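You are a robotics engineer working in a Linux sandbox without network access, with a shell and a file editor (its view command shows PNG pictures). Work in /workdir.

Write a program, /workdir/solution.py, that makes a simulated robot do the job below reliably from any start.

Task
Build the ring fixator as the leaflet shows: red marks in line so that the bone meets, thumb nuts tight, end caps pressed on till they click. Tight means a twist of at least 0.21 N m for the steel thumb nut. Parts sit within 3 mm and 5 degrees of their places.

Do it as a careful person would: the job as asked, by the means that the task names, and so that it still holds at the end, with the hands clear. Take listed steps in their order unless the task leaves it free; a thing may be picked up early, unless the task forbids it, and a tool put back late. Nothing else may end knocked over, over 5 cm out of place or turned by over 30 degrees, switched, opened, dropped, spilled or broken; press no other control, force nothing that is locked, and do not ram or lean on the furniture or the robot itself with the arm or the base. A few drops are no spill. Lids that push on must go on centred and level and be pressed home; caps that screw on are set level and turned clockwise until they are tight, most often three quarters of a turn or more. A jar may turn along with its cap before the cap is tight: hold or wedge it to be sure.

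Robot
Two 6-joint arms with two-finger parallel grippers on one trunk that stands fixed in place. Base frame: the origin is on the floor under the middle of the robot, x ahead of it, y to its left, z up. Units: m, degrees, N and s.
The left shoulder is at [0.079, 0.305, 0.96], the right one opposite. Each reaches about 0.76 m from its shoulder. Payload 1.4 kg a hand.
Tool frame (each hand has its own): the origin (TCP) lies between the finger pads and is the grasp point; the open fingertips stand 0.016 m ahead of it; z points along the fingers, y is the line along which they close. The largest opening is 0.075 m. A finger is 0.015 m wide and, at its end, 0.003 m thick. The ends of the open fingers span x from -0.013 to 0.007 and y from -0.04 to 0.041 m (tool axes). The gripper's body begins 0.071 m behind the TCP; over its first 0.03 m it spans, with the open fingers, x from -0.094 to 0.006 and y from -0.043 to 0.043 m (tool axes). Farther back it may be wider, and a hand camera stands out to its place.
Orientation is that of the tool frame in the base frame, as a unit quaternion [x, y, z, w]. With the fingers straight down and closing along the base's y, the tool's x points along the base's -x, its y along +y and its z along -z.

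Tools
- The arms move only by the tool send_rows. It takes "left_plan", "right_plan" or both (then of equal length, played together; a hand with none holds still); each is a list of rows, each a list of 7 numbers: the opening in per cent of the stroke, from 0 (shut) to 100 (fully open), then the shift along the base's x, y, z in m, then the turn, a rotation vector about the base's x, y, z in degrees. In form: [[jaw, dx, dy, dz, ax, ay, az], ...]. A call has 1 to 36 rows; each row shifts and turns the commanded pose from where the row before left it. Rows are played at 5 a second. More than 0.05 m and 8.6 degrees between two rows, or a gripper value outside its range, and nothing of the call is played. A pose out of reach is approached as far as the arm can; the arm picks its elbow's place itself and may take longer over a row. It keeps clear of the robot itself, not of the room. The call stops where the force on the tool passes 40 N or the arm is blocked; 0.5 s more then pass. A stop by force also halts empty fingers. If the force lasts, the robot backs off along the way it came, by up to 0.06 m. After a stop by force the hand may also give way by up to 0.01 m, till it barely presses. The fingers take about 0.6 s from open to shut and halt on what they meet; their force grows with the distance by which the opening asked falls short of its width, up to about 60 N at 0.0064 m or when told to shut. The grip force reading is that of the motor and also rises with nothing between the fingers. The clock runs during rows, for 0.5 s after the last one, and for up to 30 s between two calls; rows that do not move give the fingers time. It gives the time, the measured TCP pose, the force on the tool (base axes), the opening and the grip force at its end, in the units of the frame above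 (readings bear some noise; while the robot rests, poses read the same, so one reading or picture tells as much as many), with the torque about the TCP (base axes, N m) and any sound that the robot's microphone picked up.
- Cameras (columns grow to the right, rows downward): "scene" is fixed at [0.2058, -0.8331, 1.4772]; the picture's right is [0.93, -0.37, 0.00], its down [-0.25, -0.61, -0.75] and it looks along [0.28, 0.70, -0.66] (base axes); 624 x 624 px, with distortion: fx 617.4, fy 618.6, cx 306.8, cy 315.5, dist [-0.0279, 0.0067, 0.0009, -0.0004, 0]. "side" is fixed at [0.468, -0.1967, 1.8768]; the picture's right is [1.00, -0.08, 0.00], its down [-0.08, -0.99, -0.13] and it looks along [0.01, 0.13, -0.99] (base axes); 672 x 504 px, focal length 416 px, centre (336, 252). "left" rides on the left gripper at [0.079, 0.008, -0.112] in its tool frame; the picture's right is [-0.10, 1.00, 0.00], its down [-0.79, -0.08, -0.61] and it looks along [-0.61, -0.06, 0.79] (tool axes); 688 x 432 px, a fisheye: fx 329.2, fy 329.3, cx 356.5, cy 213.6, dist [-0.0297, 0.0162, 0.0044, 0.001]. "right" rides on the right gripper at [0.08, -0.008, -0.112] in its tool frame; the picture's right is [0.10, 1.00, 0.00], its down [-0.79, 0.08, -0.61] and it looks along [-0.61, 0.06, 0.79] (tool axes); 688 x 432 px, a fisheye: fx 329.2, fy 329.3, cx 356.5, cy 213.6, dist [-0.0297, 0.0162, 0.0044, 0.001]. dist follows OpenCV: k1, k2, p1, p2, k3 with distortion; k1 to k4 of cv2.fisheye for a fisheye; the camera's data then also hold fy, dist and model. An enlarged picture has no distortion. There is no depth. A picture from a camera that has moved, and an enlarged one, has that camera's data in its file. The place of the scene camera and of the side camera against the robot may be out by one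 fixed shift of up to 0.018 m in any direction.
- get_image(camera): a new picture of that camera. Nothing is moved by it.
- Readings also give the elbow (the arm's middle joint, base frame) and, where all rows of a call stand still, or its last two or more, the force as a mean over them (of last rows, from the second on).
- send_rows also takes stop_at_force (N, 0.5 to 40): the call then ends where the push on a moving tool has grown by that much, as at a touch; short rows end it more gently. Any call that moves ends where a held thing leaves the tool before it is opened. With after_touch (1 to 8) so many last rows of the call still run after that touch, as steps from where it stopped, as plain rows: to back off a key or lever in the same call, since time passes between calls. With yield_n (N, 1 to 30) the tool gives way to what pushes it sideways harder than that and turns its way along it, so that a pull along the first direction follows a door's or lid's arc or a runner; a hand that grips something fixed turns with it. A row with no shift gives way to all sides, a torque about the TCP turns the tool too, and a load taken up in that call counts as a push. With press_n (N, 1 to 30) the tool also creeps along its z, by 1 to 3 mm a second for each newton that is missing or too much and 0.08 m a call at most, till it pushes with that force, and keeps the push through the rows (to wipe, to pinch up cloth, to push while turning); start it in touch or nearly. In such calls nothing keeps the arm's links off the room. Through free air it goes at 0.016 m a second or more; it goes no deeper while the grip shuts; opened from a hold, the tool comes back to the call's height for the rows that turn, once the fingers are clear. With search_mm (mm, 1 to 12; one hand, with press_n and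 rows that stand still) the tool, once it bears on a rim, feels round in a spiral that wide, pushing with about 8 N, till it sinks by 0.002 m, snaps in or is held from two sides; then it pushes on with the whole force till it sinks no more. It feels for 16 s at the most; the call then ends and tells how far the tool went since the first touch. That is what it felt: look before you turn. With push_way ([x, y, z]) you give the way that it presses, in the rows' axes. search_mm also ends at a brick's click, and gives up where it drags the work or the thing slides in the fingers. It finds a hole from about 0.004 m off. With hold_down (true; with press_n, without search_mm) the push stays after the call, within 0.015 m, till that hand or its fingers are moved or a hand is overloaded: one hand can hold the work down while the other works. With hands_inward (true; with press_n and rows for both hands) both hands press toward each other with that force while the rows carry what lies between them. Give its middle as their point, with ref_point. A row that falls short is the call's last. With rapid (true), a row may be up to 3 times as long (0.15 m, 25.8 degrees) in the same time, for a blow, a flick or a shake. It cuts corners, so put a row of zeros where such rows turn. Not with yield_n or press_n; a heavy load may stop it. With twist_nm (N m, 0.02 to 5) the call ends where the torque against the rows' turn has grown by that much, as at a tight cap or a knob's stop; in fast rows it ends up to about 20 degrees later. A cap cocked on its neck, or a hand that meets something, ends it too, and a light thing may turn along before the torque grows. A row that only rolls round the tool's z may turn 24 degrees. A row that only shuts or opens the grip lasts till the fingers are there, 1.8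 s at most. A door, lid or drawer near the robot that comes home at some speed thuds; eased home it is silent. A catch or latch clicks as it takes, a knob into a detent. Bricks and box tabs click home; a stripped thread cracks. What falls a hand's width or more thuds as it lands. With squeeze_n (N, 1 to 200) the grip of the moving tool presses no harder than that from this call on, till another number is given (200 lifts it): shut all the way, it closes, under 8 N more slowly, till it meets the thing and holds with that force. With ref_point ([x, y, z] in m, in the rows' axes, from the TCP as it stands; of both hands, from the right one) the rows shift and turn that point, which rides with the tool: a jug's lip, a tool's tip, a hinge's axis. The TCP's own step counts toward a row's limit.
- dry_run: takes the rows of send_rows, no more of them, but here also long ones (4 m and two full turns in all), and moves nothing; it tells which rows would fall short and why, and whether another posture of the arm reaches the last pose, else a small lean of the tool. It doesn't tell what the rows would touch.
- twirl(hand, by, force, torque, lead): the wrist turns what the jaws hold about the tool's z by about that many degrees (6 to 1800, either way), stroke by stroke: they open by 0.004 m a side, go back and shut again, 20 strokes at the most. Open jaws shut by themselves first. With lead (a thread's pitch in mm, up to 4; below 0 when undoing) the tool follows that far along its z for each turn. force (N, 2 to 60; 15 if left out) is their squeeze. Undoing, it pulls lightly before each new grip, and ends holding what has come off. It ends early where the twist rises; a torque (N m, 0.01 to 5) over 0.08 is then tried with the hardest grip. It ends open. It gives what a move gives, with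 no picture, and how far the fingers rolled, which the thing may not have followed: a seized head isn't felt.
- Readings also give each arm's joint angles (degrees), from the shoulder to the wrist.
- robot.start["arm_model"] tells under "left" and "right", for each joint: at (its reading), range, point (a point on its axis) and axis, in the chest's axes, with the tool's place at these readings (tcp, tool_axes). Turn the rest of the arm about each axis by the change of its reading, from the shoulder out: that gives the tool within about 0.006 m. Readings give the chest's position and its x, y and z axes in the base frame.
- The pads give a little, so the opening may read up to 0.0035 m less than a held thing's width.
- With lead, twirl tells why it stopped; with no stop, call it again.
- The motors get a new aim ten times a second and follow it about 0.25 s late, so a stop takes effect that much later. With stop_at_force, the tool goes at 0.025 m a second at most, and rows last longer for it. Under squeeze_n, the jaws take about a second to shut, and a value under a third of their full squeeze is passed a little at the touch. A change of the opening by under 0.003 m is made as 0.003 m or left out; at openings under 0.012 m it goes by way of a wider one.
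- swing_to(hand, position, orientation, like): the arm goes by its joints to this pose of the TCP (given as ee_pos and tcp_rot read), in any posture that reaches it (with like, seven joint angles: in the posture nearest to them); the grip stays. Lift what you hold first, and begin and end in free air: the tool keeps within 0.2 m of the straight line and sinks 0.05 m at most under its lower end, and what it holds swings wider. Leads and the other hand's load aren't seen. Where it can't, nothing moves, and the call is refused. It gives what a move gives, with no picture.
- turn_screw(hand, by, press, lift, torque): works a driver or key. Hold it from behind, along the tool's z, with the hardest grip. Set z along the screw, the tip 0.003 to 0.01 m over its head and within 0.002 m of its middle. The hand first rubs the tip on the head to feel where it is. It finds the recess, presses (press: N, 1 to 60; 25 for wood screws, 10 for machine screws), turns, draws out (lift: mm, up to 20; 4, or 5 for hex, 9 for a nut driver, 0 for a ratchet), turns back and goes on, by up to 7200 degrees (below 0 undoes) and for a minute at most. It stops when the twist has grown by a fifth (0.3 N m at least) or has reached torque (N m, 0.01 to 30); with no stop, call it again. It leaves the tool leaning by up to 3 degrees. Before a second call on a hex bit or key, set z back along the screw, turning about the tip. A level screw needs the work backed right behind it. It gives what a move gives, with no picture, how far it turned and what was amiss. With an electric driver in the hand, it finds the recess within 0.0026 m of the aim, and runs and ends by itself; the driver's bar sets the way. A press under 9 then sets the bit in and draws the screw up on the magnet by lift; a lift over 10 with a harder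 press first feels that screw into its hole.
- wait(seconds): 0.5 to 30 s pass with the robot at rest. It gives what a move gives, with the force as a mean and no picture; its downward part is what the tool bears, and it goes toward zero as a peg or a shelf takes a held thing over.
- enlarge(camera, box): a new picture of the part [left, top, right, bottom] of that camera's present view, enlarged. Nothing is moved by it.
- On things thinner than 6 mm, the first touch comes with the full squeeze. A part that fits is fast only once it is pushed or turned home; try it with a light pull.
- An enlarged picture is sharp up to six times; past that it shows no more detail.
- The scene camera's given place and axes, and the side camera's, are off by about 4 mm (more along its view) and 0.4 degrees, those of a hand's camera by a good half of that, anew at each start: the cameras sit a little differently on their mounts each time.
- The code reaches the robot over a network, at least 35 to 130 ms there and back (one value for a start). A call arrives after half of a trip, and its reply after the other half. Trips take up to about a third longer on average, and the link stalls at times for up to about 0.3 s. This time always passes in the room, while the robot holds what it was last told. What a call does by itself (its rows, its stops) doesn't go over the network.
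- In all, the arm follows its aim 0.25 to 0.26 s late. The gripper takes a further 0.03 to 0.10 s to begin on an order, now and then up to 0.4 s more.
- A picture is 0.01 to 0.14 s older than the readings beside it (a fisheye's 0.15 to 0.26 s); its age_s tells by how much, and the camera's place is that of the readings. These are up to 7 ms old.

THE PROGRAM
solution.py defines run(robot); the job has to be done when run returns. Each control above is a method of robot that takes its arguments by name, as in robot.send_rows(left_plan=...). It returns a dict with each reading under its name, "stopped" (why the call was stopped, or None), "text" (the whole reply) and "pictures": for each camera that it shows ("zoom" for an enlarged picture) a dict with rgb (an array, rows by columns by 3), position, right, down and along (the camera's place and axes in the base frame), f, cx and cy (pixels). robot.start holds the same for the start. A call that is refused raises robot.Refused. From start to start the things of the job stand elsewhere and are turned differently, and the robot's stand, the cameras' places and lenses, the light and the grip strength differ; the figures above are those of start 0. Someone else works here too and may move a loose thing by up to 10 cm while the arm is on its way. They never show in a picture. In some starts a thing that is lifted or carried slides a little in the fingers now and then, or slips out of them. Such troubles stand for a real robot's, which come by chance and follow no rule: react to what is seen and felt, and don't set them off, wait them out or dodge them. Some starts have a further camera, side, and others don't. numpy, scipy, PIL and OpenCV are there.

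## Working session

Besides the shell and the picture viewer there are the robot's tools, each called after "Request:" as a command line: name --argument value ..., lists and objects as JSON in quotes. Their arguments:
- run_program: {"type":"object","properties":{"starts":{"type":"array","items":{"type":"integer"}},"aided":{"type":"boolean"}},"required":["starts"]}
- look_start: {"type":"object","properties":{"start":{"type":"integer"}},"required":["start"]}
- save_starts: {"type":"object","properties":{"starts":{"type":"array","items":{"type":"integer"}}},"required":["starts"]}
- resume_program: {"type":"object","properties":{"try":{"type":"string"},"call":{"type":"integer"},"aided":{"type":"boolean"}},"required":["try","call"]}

Start 0 reads:
clock: 0.0
left_ee_pos: [0.3077, 0.3763, 0.959]
left_tcp_rot: [0.0, 1.0, 0.005, -0.003]
left_force: [0.5, 0.2, -0.5]
left_torque: [0.02, 0.02, 0.0]
left_opening: 0.0749
left_grip_force: 0.1
left_joint angles: [-14.3, 6.7, 0.0, 102.3, 71.1, 90.7, -14.2]
left_elbow: [0.109, 0.3121, 1.222]
right_ee_pos: [0.1855, -0.5275, 1.0276]
right_tcp_rot: [0.001, 1.0, -0.006, -0.003]
right_force: [0.3, -0.3, 0.1]
right_torque: [-0.03, 0.03, 0.02]
right_opening: 0.0749
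right_grip_force: 0.0
right_joint angles: [-52.9, 3.1, 0.0, 90.6, 86.0, 90.6, -52.8]
right_elbow: [0.0801, -0.3269, 1.224]
chest position: [0.0001, 0.0, 0.96]
chest axes: [[1.0, -0.0004, 0.0], [0.0004, 1.0, 0.0], [0.0, 0.0, 1.0]]
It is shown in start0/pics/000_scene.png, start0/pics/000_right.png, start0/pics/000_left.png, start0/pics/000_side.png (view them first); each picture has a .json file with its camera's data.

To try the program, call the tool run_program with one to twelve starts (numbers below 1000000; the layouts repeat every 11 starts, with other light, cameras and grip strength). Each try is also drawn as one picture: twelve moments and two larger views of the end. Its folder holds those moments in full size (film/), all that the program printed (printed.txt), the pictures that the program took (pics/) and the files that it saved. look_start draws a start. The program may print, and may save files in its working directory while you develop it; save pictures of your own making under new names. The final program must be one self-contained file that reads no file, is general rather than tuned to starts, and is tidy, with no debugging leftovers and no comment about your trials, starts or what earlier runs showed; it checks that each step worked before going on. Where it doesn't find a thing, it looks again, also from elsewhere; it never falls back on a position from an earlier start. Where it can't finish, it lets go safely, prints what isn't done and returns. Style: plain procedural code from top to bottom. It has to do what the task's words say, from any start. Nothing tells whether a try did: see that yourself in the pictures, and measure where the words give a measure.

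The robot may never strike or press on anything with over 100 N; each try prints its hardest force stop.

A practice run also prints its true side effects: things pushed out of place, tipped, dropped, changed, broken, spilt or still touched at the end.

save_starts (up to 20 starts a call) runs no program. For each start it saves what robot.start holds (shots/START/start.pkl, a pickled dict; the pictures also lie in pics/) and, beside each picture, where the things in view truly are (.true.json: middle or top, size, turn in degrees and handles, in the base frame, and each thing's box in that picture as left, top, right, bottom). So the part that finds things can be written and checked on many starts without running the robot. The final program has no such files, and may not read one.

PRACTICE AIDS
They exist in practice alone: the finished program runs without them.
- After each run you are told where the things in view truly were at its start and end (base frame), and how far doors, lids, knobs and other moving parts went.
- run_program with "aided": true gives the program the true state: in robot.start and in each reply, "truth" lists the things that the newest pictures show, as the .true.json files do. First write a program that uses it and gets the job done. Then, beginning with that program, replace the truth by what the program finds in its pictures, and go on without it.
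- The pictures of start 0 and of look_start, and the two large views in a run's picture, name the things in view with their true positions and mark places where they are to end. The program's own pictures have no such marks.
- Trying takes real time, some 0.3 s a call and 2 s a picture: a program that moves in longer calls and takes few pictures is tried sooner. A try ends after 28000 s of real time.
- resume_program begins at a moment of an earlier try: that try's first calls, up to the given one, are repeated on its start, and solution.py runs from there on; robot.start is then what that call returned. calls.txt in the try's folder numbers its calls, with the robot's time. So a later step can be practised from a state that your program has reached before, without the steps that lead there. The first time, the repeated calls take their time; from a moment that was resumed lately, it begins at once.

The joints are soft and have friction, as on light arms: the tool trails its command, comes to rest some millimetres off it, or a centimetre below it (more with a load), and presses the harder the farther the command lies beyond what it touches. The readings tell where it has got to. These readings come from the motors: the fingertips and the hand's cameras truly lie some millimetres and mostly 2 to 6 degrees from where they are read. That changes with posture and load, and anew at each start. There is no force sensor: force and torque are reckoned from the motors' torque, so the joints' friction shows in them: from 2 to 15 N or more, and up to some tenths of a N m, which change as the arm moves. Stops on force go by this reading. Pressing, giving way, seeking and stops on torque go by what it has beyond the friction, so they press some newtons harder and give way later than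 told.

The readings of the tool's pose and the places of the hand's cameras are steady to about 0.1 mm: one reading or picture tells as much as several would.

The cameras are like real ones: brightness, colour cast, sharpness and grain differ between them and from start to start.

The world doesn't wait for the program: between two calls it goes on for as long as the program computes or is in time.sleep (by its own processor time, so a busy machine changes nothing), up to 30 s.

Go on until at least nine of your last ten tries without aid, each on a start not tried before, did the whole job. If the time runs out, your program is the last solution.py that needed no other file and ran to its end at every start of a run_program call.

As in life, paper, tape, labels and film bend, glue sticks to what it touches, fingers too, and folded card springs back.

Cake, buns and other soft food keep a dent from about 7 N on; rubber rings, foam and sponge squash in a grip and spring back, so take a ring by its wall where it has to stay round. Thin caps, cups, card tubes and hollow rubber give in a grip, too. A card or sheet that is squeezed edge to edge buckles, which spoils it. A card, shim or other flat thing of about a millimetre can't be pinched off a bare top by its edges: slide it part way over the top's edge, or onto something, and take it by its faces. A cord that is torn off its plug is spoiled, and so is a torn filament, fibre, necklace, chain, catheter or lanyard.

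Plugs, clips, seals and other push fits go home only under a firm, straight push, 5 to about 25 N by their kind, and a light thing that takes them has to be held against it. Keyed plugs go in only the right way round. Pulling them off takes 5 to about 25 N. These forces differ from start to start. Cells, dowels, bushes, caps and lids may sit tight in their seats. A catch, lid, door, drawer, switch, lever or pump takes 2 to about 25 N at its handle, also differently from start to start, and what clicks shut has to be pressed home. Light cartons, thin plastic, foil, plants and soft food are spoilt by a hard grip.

```bash
cd /workdir; ls -laR . | head -100; nproc; free -g; python3 -V
```

```text
.:
total 16
drwxr-xr-x  4 agent agent 4096 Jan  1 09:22 .
drwxr-xr-x 22 root  root  4096 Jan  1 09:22 ..
drwxr-xr-x  2 agent agent 4096 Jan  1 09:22 pics
drwxr-xr-x  3 agent agent 4096 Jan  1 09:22 start0

./pics:
total 8
drwxr-xr-x 2 agent agent 4096 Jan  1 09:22 .
drwxr-xr-x 4 agent agent 4096 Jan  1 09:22 ..

./start0:
total 12
drwxr-xr-x 3 agent agent 4096 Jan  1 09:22 .
drwxr-xr-x 4 agent agent 4096 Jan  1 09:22 ..
drwxr-xr-x 2 agent agent 4096 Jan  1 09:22 pics

./start0/pics:
total 1896
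drwxr-xr-x 2 agent agent   4096 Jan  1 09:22 .
drwxr-xr-x 3 agent agent   4096 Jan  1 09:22 ..
-rw-r--r-- 1 agent agent    271 Jan  1  1970 000_left.json
-rw-r--r-- 1 agent agent 412838 Jan  1  1970 000_left.png
-rw-r--r-- 1 agent agent    275 Jan  1  1970 000_right.json
-rw-r--r-- 1 agent agent 455107 Jan  1  1970 000_right.png
-rw-r--r-- 1 agent agent    277 Jan  1  1970 000_scene.json
-rw-r--r-- 1 agent agent 601868 Jan  1  1970 000_scene.png
-rw-r--r-- 1 agent agent    196 Jan  1  1970 000_side.json
-rw-r--r-- 1 agent agent 438280 Jan  1  1970 000_side.png
2
               total        used        free      shared  buff/cache   available
Mem:               3           0           3           0           0           3
Swap:              0           0           0
Python 3.13.15
```

View /workdir/start0/pics/000_scene.png

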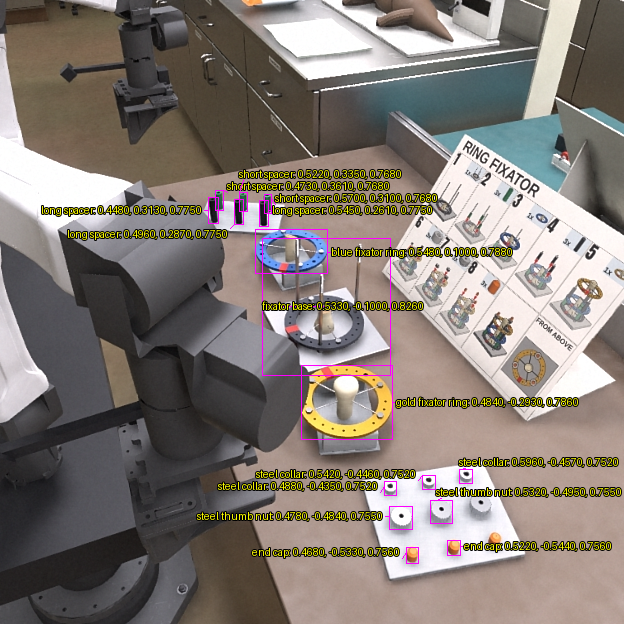

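View /workdir/start0/pics/000_side.png

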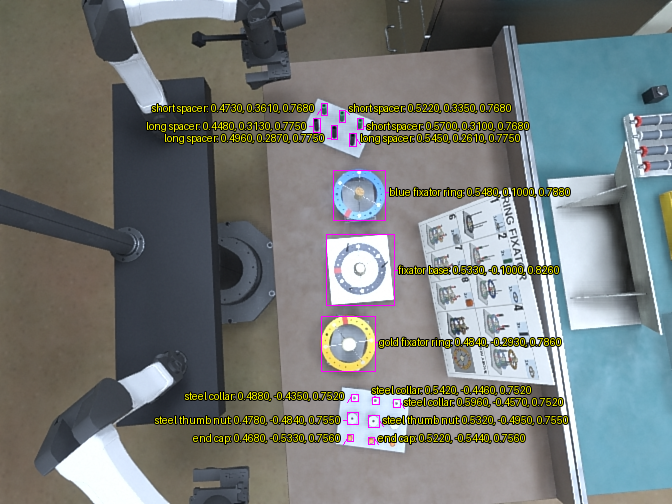

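View /workdir/start0/pics/000_left.png

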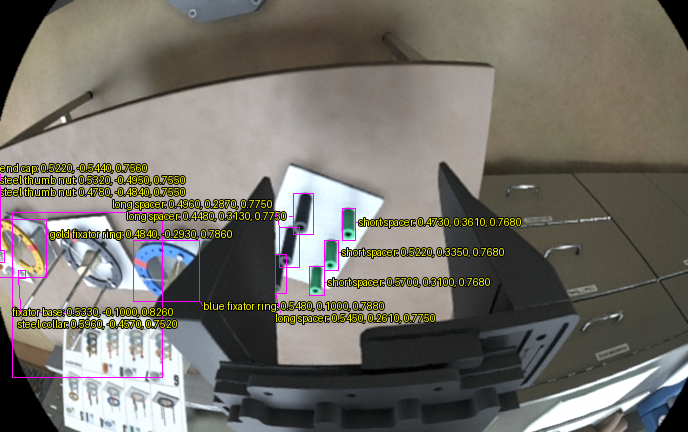

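View /workdir/start0/pics/000_right.png

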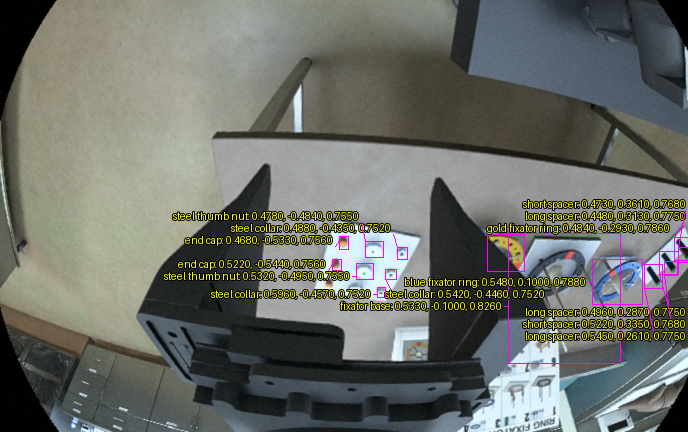

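Request:
save_starts --starts '[0,1,2,3,4,5,6,7,8,9,10]'

```text
shots/0: start.pkl, pics/000_scene.true.json, pics/000_right.true.json, pics/000_left.true.json, pics/000_side.true.json
shots/1: start.pkl, pics/000_scene.true.json, pics/000_right.true.json, pics/000_left.true.json, pics/000_side.true.json
shots/2: start.pkl, pics/000_scene.true.json, pics/000_right.true.json, pics/000_left.true.json, pics/000_side.true.json
shots/3: start.pkl, pics/000_scene.true.json, pics/000_right.true.json, pics/000_left.true.json, pics/000_side.true.json
shots/4: start.pkl, pics/000_scene.true.json, pics/000_right.true.json, pics/000_left.true.json, pics/000_side.true.json
shots/5: start.pkl, pics/000_scene.true.json, pics/000_right.true.json, pics/000_left.true.json, pics/000_side.true.json
shots/6: start.pkl, pics/000_scene.true.json, pics/000_right.true.json, pics/000_left.true.json, pics/000_side.true.json
shots/7: start.pkl, pics/000_scene.true.json, pics/000_right.true.json, pics/000_left.true.json, pics/000_side.true.json
shots/8: start.pkl, pics/000_scene.true.json, pics/000_right.true.json, pics/000_left.true.json, pics/000_side.true.json
shots/9: start.pkl, pics/000_scene.true.json, pics/000_right.true.json, pics/000_left.true.json, pics/000_side.true.json
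shots/10: start.pkl, pics/000_scene.true.json, pics/000_right.true.json, pics/000_left.true.json, pics/000_side.true.json
```

```bash
cd /workdir; cat start0/pics/*.json; ls -R shots | head -40; pip list 2>/dev/null; which gcc cc g++ clang
```

```text
{"position": [0.229, 0.3835, 1.0721], "right": [0.097, 0.9953, 0.0099], "down": [0.7898, -0.083, 0.6078], "along": [0.6057, -0.0512, -0.7941], "f": 329.2, "cx": 356.5, "cy": 213.6, "fy": 329.3, "dist": [-0.0297, 0.0162, 0.0044, 0.001], "model": "fisheye", "age_s": 0.236}{"position": [0.1075, -0.5334, 1.1411], "right": [-0.0954, 0.9953, -0.0118], "down": [0.7898, 0.0829, 0.6077], "along": [0.6058, 0.0486, -0.7941], "f": 329.2, "cx": 356.5, "cy": 213.6, "fy": 329.3, "dist": [-0.0297, 0.0162, 0.0044, 0.001], "model": "fisheye", "age_s": 0.218}{"position": [0.2058, -0.8331, 1.4772], "right": [0.9277, -0.3734, 0.0], "down": [-0.2459, -0.6109, -0.7526], "along": [0.281, 0.6981, -0.6585], "f": 617.4, "cx": 306.8, "cy": 315.5, "fy": 618.6, "dist": [-0.0279, 0.0067, 0.0009, -0.0004, 0], "model": "radial", "age_s": 0.116}{"position": [0.468, -0.1967, 1.8768], "right": [0.9965, -0.0837, 0.0], "down": [-0.083, -0.9878, -0.1317], "along": [0.011, 0.1313, -0.9913], "f": 415.7, "cx": 336.0, "cy": 252.0, "age_s": 0.081}shots:
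0
1
10
2
3
4
5
6
7
8
9

shots/0:
pics
start.pkl

shots/0/pics:
000_left.json
000_left.png
000_left.true.json
000_right.json
000_right.png
000_right.true.json
000_scene.json
000_scene.png
000_scene.true.json
000_side.json
000_side.png
000_side.true.json

shots/1:
pics
start.pkl

shots/1/pics:
000_left.json
000_left.png
000_left.true.json
000_right.jsonwhich: no gcc in (/usr/local/sbin:/usr/local/bin:/usr/sbin:/usr/bin:/sbin:/bin)
which: no cc in (/usr/local/sbin:/usr/local/bin:/usr/sbin:/usr/bin:/sbin:/bin)
which: no g++ in (/usr/local/sbin:/usr/local/bin:/usr/sbin:/usr/bin:/sbin:/bin)
which: no clang in (/usr/local/sbin:/usr/local/bin:/usr/sbin:/usr/bin:/sbin:/bin)
```

```bash
cd /workdir; python3 -c "
import pickle, json
d=pickle.load(open('shots/0/start.pkl','rb'))
for k,v in d.items():
    if k=='pictures':
        for c,p in v.items(): print(c,{a:(b.shape if hasattr(b,'shape') and b.ndim==3 else b) for a,b in p.items()})
    else: print(k,':',v)
"; cat shots/0/pics/000_side.true.json; python3 -c "
import cv2, scipy, numpy, PIL; print(cv2.__version__, scipy.__version__, numpy.__version__, PIL.__version__)
import importlib
for m in ['matplotlib','skimage','sklearn','torch','numba']:
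    try: importlib.import_module(m); print(m,'ok')
    except Exception as e: print(m,'no')
"
```

```text
stopped : None
text : clock: 0.0
left_ee_pos: [0.3077, 0.3763, 0.959]
left_tcp_rot: [0.0, 1.0, 0.005, -0.003]
left_force: [0.5, 0.2, -0.5]
left_torque: [0.02, 0.02, 0.0]
left_opening: 0.0749
left_grip_force: 0.1
left_joint angles: [-14.3, 6.7, 0.0, 102.3, 71.1, 90.7, -14.2]
left_elbow: [0.109, 0.3121, 1.222]
right_ee_pos: [0.1855, -0.5275, 1.0276]
right_tcp_rot: [0.001, 1.0, -0.006, -0.003]
right_force: [0.3, -0.3, 0.1]
right_torque: [-0.03, 0.03, 0.02]
right_opening: 0.0749
right_grip_force: 0.0
right_joint angles: [-52.9, 3.1, 0.0, 90.6, 86.0, 90.6, -52.8]
right_elbow: [0.0801, -0.3269, 1.224]
chest position: [0.0001, 0.0, 0.96]
chest axes: [[1.0, -0.0004, 0.0], [0.0004, 1.0, 0.0], [0.0, 0.0, 1.0]]
clock : 0.0
left_ee_pos : [0.3077, 0.3763, 0.959]
left_tcp_rot : [0.0, 1.0, 0.005, -0.003]
left_force : [0.5, 0.2, -0.5]
left_torque : [0.02, 0.02, 0.0]
left_opening : 0.0749
left_grip_force : 0.1
left_joint angles : [-14.3, 6.7, 0.0, 102.3, 71.1, 90.7, -14.2]
left_elbow : [0.109, 0.3121, 1.222]
right_ee_pos : [0.1855, -0.5275, 1.0276]
right_tcp_rot : [0.001, 1.0, -0.006, -0.003]
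right_force : [0.3, -0.3, 0.1]
right_torque : [-0.03, 0.03, 0.02]
right_opening : 0.0749
right_grip_force : 0.0
right_joint angles : [-52.9, 3.1, 0.0, 90.6, 86.0, 90.6, -52.8]
right_elbow : [0.0801, -0.3269, 1.224]
chest position : [0.0001, 0.0, 0.96]
chest axes : [[1.0, -0.0004, 0.0], [0.0004, 1.0, 0.0], [0.0, 0.0, 1.0]]
scene {'position': array([ 0.2058, -0.8331,  1.4772]), 'right': array([ 0.9277, -0.3734,  0.    ]), 'down': array([-0.2459, -0.6109, -0.7526]), 'along': array([ 0.281 ,  0.6981, -0.6585]), 'f': 617.4, 'cx': 306.8, 'cy': 315.5, 'fy': 618.6, 'dist': array([-0.0279,  0.0067,  0.0009, -0.0004,  0.    ]), 'model': 'radial', 'age_s': 0.116, 'rgb': (624, 624, 3)}
right {'position': array([ 0.1075, -0.5334,  1.1411]), 'right': array([-0.0954,  0.9953, -0.0118]), 'down': array([0.7898, 0.0829, 0.6077]), 'along': array([ 0.6058,  0.0486, -0.7941]), 'f': 329.2, 'cx': 356.5, 'cy': 213.6, 'fy': 329.3, 'dist': array([-0.0297,  0.0162,  0.0044,  0.001 ]), 'model': 'fisheye', 'age_s': 0.218, 'rgb': (432, 688, 3)}
left {'position': array([0.229 , 0.3835, 1.0721]), 'right': array([0.097 , 0.9953, 0.0099]), 'down': array([ 0.7898, -0.083 ,  0.6078]), 'along': array([ 0.6057, -0.0512, -0.7941]), 'f': 329.2, 'cx': 356.5, 'cy': 213.6, 'fy': 329.3, 'dist': array([-0.0297,  0.0162,  0.0044,  0.001 ]), 'model': 'fisheye', 'age_s': 0.236, 'rgb': (432, 688, 3)}
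side {'position': array([ 0.468 , -0.1967,  1.8768]), 'right': array([ 0.9965, -0.0837,  0.    ]), 'down': array([-0.083 , -0.9878, -0.1317]), 'along': array([ 0.011 ,  0.1313, -0.9913]), 'f': 415.7, 'cx': 336.0, 'cy': 252.0, 'age_s': 0.081, 'rgb': (504, 672, 3)}
arm_model : {'left': {'at': [-14.3, 6.71, 0.0, 102.3, 71.09, 90.68, -14.23], 'range': [[-148.0, 173.0], [-88.0, 118.0], [0.0, 0.0], [2.0, 175.0], [-88.0, 88.0], [2.0, 178.0], [-118.0, 118.0]], 'point': [[0.06, 0.3, -0.0409], [0.0794, 0.3049, 0.0], [0.0794, 0.3049, 0.0], [0.1093, 0.3125, 0.2622], [0.3527, 0.3746, 0.2391], [0.3908, 0.3843, 0.165], [0.3524, 0.375, 0.1298]], 'axis': [[0.0, 0.0, -1.0], [-0.247, 0.969, 0.0], [0.0, 0.0, 0.0], [-0.247, 0.969, 0.0], [-0.247, 0.969, 0.0], [0.969, 0.247, -0.0018], [0.0046, -0.0111, 0.9999]], 'slides': [False, False, False, False, False, False, False], 'tcp': [0.3078, 0.3764, -0.001], 'tool_axes': [[-1.0, -0.0013, 0.0046], [-0.0012, 0.9999, 0.0111], [-0.0046, 0.0111, -0.9999]]}, 'right': {'at': [-52.9, 3.05, 0.0, 90.62, 85.96, 90.62, -52.83], 'range': [[-148.0, 173.0], [-88.0, 118.0], [0.0, 0.0], [2.0, 175.0], [-88.0, 88.0], [2.0, 178.0], [-118.0, 118.0]], 'point': [[0.06, -0.3, -0.0409], [0.0721, -0.3159, 0.0], [0.0721, -0.3159, 0.0], [0.0806, -0.3271, 0.2636], [0.2304, -0.5252, 0.3078], [0.2545, -0.5571, 0.2341], [0.2305, -0.526, 0.1985]], 'axis': [[0.0, 0.0, 1.0], [0.7976, 0.6032, 0.0], [0.0, 0.0, 0.0], [0.7976, 0.6032, 0.0], [0.7976, 0.6032, 0.0], [-0.6032, 0.7976, -0.0065], [-0.0047, -0.0117, -0.9999]], 'slides': [False, False, False, False, False, False, False], 'tcp': [0.1859, -0.5275, 0.0677], 'tool_axes': [[-1.0, 0.0014, 0.0047], [0.0013, 0.9999, -0.0117], [-0.0047, -0.0117, -0.9999]]}}
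{"time_s": 0.0, "things": [{"name": "fixator base", "centre": [0.533, -0.1, 0.826], "size": [0.18, 0.17, 0.173], "yaw": -90.0, "tilt": 0, "foot_top_z": [0.74, 0.913], "box": [326, 234, 394, 305]}, {"name": "blue fixator ring", "centre": [0.548, 0.1, 0.788], "size": [0.14, 0.139, 0.063], "yaw": -35.0, "tilt": 0, "foot_top_z": [0.757, 0.82], "box": [333, 170, 385, 220]}, {"name": "gold fixator ring", "centre": [0.484, -0.293, 0.786], "size": [0.14, 0.139, 0.074], "yaw": -177.0, "tilt": 0, "foot_top_z": [0.749, 0.823], "box": [321, 316, 375, 371]}, {"name": "long spacer", "centre": [0.448, 0.313, 0.775], "size": [0.016, 0.016, 0.055], "yaw": -118.0, "tilt": 0, "foot_top_z": [0.748, 0.803], "box": [313, 118, 320, 132]}, {"name": "short spacer", "centre": [0.473, 0.361, 0.768], "size": [0.016, 0.016, 0.04], "yaw": -118.0, "tilt": 0, "foot_top_z": [0.748, 0.788], "box": [321, 103, 327, 115]}, {"name": "steel collar", "centre": [0.488, -0.435, 0.752], "size": [0.017, 0.017, 0.009], "yaw": -102.0, "tilt": 0, "foot_top_z": [0.748, 0.757], "box": [351, 394, 358, 401]}, {"name": "long spacer", "centre": [0.496, 0.287, 0.775], "size": [0.016, 0.016, 0.055], "yaw": -118.0, "tilt": 0, "foot_top_z": [0.748, 0.803], "box": [331, 125, 337, 139]}, {"name": "short spacer", "centre": [0.522, 0.335, 0.768], "size": [0.016, 0.016, 0.04], "yaw": -118.0, "tilt": 0, "foot_top_z": [0.748, 0.788], "box": [339, 110, 345, 122]}, {"name": "steel collar", "centre": [0.542, -0.446, 0.752], "size": [0.017, 0.017, 0.009], "yaw": -102.0, "tilt": 0, "foot_top_z": [0.748, 0.757], "box": [372, 397, 379, 404]}, {"name": "long spacer", "centre": [0.545, 0.261, 0.775], "size": [0.016, 0.016, 0.055], "yaw": -118.0, "tilt": 0, "foot_top_z": [0.748, 0.803], "box": [349, 133, 356, 146]}, {"name": "short spacer", "centre":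 [0.57, 0.31, 0.768], "size": [0.016, 0.016, 0.04], "yaw": -118.0, "tilt": 0, "foot_top_z": [0.748, 0.788], "box": [357, 118, 363, 129]}, {"name": "steel collar", "centre": [0.596, -0.457, 0.752], "size": [0.017, 0.017, 0.009], "yaw": -102.0, "tilt": 0, "foot_top_z": [0.748, 0.757], "box": [393, 399, 400, 407]}, {"name": "steel thumb nut", "centre": [0.478, -0.484, 0.755], "size": [0.028, 0.028, 0.015], "yaw": -102.0, "tilt": 0, "foot_top_z": [0.748, 0.763], "box": [347, 412, 358, 424]}, {"name": "end cap", "centre": [0.468, -0.533, 0.756], "size": [0.014, 0.014, 0.016], "yaw": -102.0, "tilt": 0, "foot_top_z": [0.748, 0.764], "box": [347, 434, 353, 441]}, {"name": "steel thumb nut", "centre": [0.532, -0.495, 0.755], "size": [0.028, 0.028, 0.015], "yaw": -102.0, "tilt": 0, "foot_top_z": [0.748, 0.763], "box": [368, 415, 379, 427]}, {"name": "end cap", "centre": [0.522, -0.544, 0.756], "size": [0.014, 0.014, 0.016], "yaw": -102.0, "tilt": 0, "foot_top_z": [0.748, 0.764], "box": [368, 437, 374, 444]}]}4.12.0 1.16.1 2.3.5 12.3.0
matplotlib no
skimage no
sklearn no
torch no
numba no
```

```bash
cd /workdir; cat > solution.py << 'EOF'
from PIL import Image
def run(robot):
    r = robot.enlarge(camera="scene", box=[380,130,620,430])
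    print({k:v for k,v in r.items() if k!='pictures'})
    print({a:b for a,b in r['pictures']['zoom'].items() if a!='rgb'}, r['pictures']['zoom']['rgb'].shape)
    for b in ([420,140,540,260],[500,190,620,310],[380,220,500,340],[460,290,600,430],[250,225,400,375],[290,350,400,460],[245,215,335,305],[360,450,530,590],[190,170,290,250]):
        r = robot.enlarge(camera="scene", box=b)
        print(r['pictures']['zoom']['rgb'].shape, r.get('clock'))
    for b in ([410,180,560,390],[315,225,405,315],[310,305,390,385],[320,160,400,240]):
        r = robot.enlarge(camera="side", box=b)
        print(r['pictures']['zoom']['rgb'].shape, r.get('clock'))
EOF
```

```text
(no output)
```

Request:
run_program --starts '[0]' --aided true

```text
start 0: the program ran to its end; ended at 1 s after 14 calls; force stops 0; side effects: none; picture: runs/002_start0/film.png
truly, at the start (base frame, m): fixator base middle [0.533, -0.1, 0.826], turned -90.0 degrees; blue fixator ring middle [0.548, 0.1, 0.788], turned -35.0 degrees; gold fixator ring middle [0.484, -0.293, 0.786], turned -177.0 degrees; long spacer middle [0.448, 0.313, 0.775], turned -118.0 degrees; short spacer middle [0.473, 0.361, 0.768], turned -118.0 degrees; steel collar middle [0.488, -0.435, 0.752], turned -102.0 degrees; long spacer middle [0.496, 0.287, 0.775], turned -118.0 degrees; short spacer middle [0.522, 0.335, 0.768], turned -118.0 degrees; steel collar middle [0.542, -0.446, 0.752], turned -102.0 degrees; long spacer middle [0.545, 0.261, 0.775], turned -118.0 degrees; short spacer middle [0.57, 0.31, 0.768], turned -118.0 degrees; steel collar middle [0.596, -0.457, 0.752], turned -102.0 degrees; steel thumb nut middle [0.478, -0.484, 0.755], turned -102.0 degrees; end cap middle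 [0.468, -0.533, 0.756], turned -102.0 degrees; steel thumb nut middle [0.532, -0.495, 0.755], turned -102.0 degrees; end cap middle [0.522, -0.544, 0.756], turned -102.0 degrees
truly, at the end (base frame, m): fixator base middle [0.533, -0.1, 0.826], turned -90.0 degrees; blue fixator ring middle [0.548, 0.1, 0.788], turned -35.0 degrees; gold fixator ring middle [0.484, -0.293, 0.786], turned -177.0 degrees; long spacer middle [0.448, 0.313, 0.775], turned -118.0 degrees; short spacer middle [0.473, 0.361, 0.768], turned -118.0 degrees; steel collar middle [0.488, -0.435, 0.752], turned -102.0 degrees; long spacer middle [0.496, 0.287, 0.775], turned -118.0 degrees; short spacer middle [0.522, 0.335, 0.768], turned -118.0 degrees; steel collar middle [0.542, -0.446, 0.752], turned -102.0 degrees; long spacer middle [0.545, 0.261, 0.775], turned -118.0 degrees; short spacer middle [0.57, 0.31, 0.768], turned -118.0 degrees; steel collar middle [0.596, -0.457, 0.752], turned -102.0 degrees; steel thumb nut middle [0.478, -0.484, 0.755], turned -102.0 degrees; end cap middle [0.468, -0.533, 0.756], turned -102.0 degrees; steel thumb nut middle [0.532, -0.495, 0.755], turned -102.0 degrees; end cap middle [0.522, -0.544, 0.756], turned -102.0 degrees
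84, -0.293, 0.786], 'size': [0.14, 0.139, 0.074], 'yaw': -177.0, 'tilt': 0, 'foot_top_z': [0.749, 0.823]}, {'name': 'long spacer', 'centre': [0.448, 0.313, 0.775], 'size': [0.016, 0.016, 0.055], 'yaw': -118.0, 'tilt': 0, 'foot_top_z': [0.748, 0.803]}, {'name': 'short spacer', 'centre': [0.473, 0.361, 0.768], 'size': [0.016, 0.016, 0.04], 'yaw': -118.0, 'tilt': 0, 'foot_top_z': [0.748, 0.788]}, {'name': 'steel collar', 'centre': [0.488, -0.435, 0.752], 'size': [0.017, 0.017, 0.009], 'yaw': -102.0, 'tilt': 0, 'foot_top_z': [0.748, 0.757]}, {'name': 'long spacer', 'centre': [0.496, 0.287, 0.775], 'size': [0.016, 0.016, 0.055], 'yaw': -118.0, 'tilt': 0, 'foot_top_z': [0.748, 0.803]}, {'name': 'short spacer', 'centre': [0.522, 0.335, 0.768], 'size': [0.016, 0.016, 0.04], 'yaw': -118.0, 'tilt': 0, 'foot_top_z': [0.748, 0.788]}, {'name': 'steel collar', 'centre': [0.542, -0.446, 0.752], 'size': [0.017, 0.017, 0.009], 'yaw': -102.0, 'tilt': 0, 'foot_top_z': [0.748, 0.757]}, {'name': 'long spacer', 'centre': [0.545, 0.261, 0.775], 'size': [0.016, 0.016, 0.055], 'yaw': -118.0, 'tilt': 0, 'foot_top_z': [0.748, 0.803]}, {'name': 'short spacer', 'centre': [0.57, 0.31, 0.768], 'size': [0.016, 0.016, 0.04], 'yaw': -118.0, 'tilt': 0, 'foot_top_z': [0.748, 0.788]}, {'name': 'steel collar', 'centre': [0.596, -0.457, 0.752], 'size': [0.017, 0.017, 0.009], 'yaw': -102.0, 'tilt': 0, 'foot_top_z': [0.748, 0.757]}, {'name': 'steel thumb nut', 'centre': [0.478, -0.484, 0.755], 'size': [0.028, 0.028, 0.015], 'yaw': -102.0, 'tilt': 0, 'foot_top_z': [0.748, 0.763]}, {'name': 'end cap', 'centre': [0.468, -0.533, 0.756], 'size': [0.014, 0.014, 0.016], 'yaw': -102.0, 'tilt': 0, 'foot_top_z': [0.748, 0.764]}, {'name': 'steel thumb nut', 'centre': [0.532, -0.495, 0.755], 'size': [0.028, 0.028, 0.015],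 'yaw': -102.0, 'tilt': 0, 'foot_top_z': [0.748, 0.763]}, {'name': 'end cap', 'centre': [0.522, -0.544, 0.756], 'size': [0.014, 0.014, 0.016], 'yaw': -102.0, 'tilt': 0, 'foot_top_z': [0.748, 0.764]}]}
{'position': array([ 0.2058, -0.8331,  1.4772]), 'right': array([ 0.9277, -0.3734,  0.    ]), 'down': array([-0.2459, -0.6109, -0.7526]), 'along': array([ 0.281 ,  0.6981, -0.6585]), 'f': 1274.9, 'cx': -47.5, 'cy': 386.5, 'age_s': 0.054} (624, 624, 3)
(624, 624, 3) None
(624, 624, 3) None
(624, 624, 3) None
(624, 624, 3) None
(624, 624, 3) None
(624, 624, 3) None
(624, 624, 3) None
(624, 624, 3) None
(624, 624, 3) None
(504, 672, 3) None
(504, 672, 3) None
(504, 672, 3) None
(504, 672, 3) None
```

```bash
cd /workdir; ls -R runs/002_start0; cat runs/002_start0/calls.txt
```

```text
runs/002_start0:
calls.txt
film
film.png
pics
printed.txt
solution.py

runs/002_start0/film:
00_0s.png
01_0s.png
02_0s.png
03_0s.png
04_0s.png
05_0s.png
06_1s.png
07_1s.png
08_1s.png
09_1s.png
10_1s.png
11_1s.png

runs/002_start0/pics:
000_left.json
000_left.png
000_right.json
000_right.png
000_scene.json
000_scene.png
000_side.json
000_side.png
001_zoom.json
001_zoom.png
002_zoom.json
002_zoom.png
003_zoom.json
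003_zoom.png
004_zoom.json
004_zoom.png
005_zoom.json
005_zoom.png
006_zoom.json
006_zoom.png
007_zoom.json
007_zoom.png
008_zoom.json
008_zoom.png
009_zoom.json
009_zoom.png
010_zoom.json
010_zoom.png
011_zoom.json
011_zoom.png
012_zoom.json
012_zoom.png
013_zoom.json
013_zoom.png
014_zoom.json
014_zoom.png
1 0.1 s enlarge
2 0.1 s enlarge
3 0.2 s enlarge
4 0.3 s enlarge
5 0.3 s enlarge
6 0.4 s enlarge
7 0.5 s enlarge
8 0.5 s enlarge
9 0.6 s enlarge
10 0.6 s enlarge
11 0.7 s enlarge
12 0.8 s enlarge
13 0.8 s enlarge
14 0.9 s enlarge
```

View /workdir/runs/002_start0/pics/001_zoom.png

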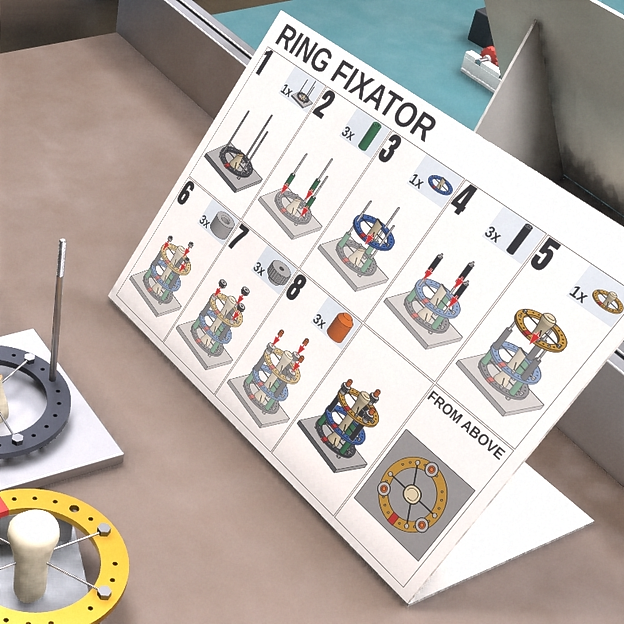

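```bash
cd /workdir; mkdir -p tmp; cat > mont.py << 'EOF'
import sys
from PIL import Image, ImageDraw
def mont(out, files, cols=2, scale=1.0, label=True):
    ims=[Image.open(f).convert('RGB') if isinstance(f,str) else Image.fromarray(f) for f in files]
    ims=[i.resize((int(i.width*scale),int(i.height*scale)),Image.LANCZOS) if scale!=1 else i for i in ims]
    w=max(i.width for i in ims); h=max(i.height for i in ims)
    rows=(len(ims)+cols-1)//cols
    M=Image.new('RGB',(w*cols,h*rows))
    for k,i in enumerate(ims):
        if label and isinstance(files[k],str):
            d=ImageDraw.Draw(i); t='/'.join(files[k].split('/')[-3:]).replace('pics/','').replace('.png',''); d.rectangle([0,0,6*len(t)+4,12],fill=(0,0,0)); d.text((2,0),t,fill=(255,255,0))
        M.paste(i,((k%cols)*w,(k//cols)*h))
    M.save(out)
if __name__=='__main__':
    mont(sys.argv[1], sys.argv[4:], int(sys.argv[2]), float(sys.argv[3]))
EOF
P=runs/002_start0/pics; python3 mont.py tmp/a.png 2 1 $P/00[2-5]_zoom.png; python3 mont.py tmp/b.png 2 1 $P/00[6-9]_zoom.png;  python3 mont.py tmp/c.png 2 1 $P/01[1-4]_zoom.png
```

```text
(no output)
```

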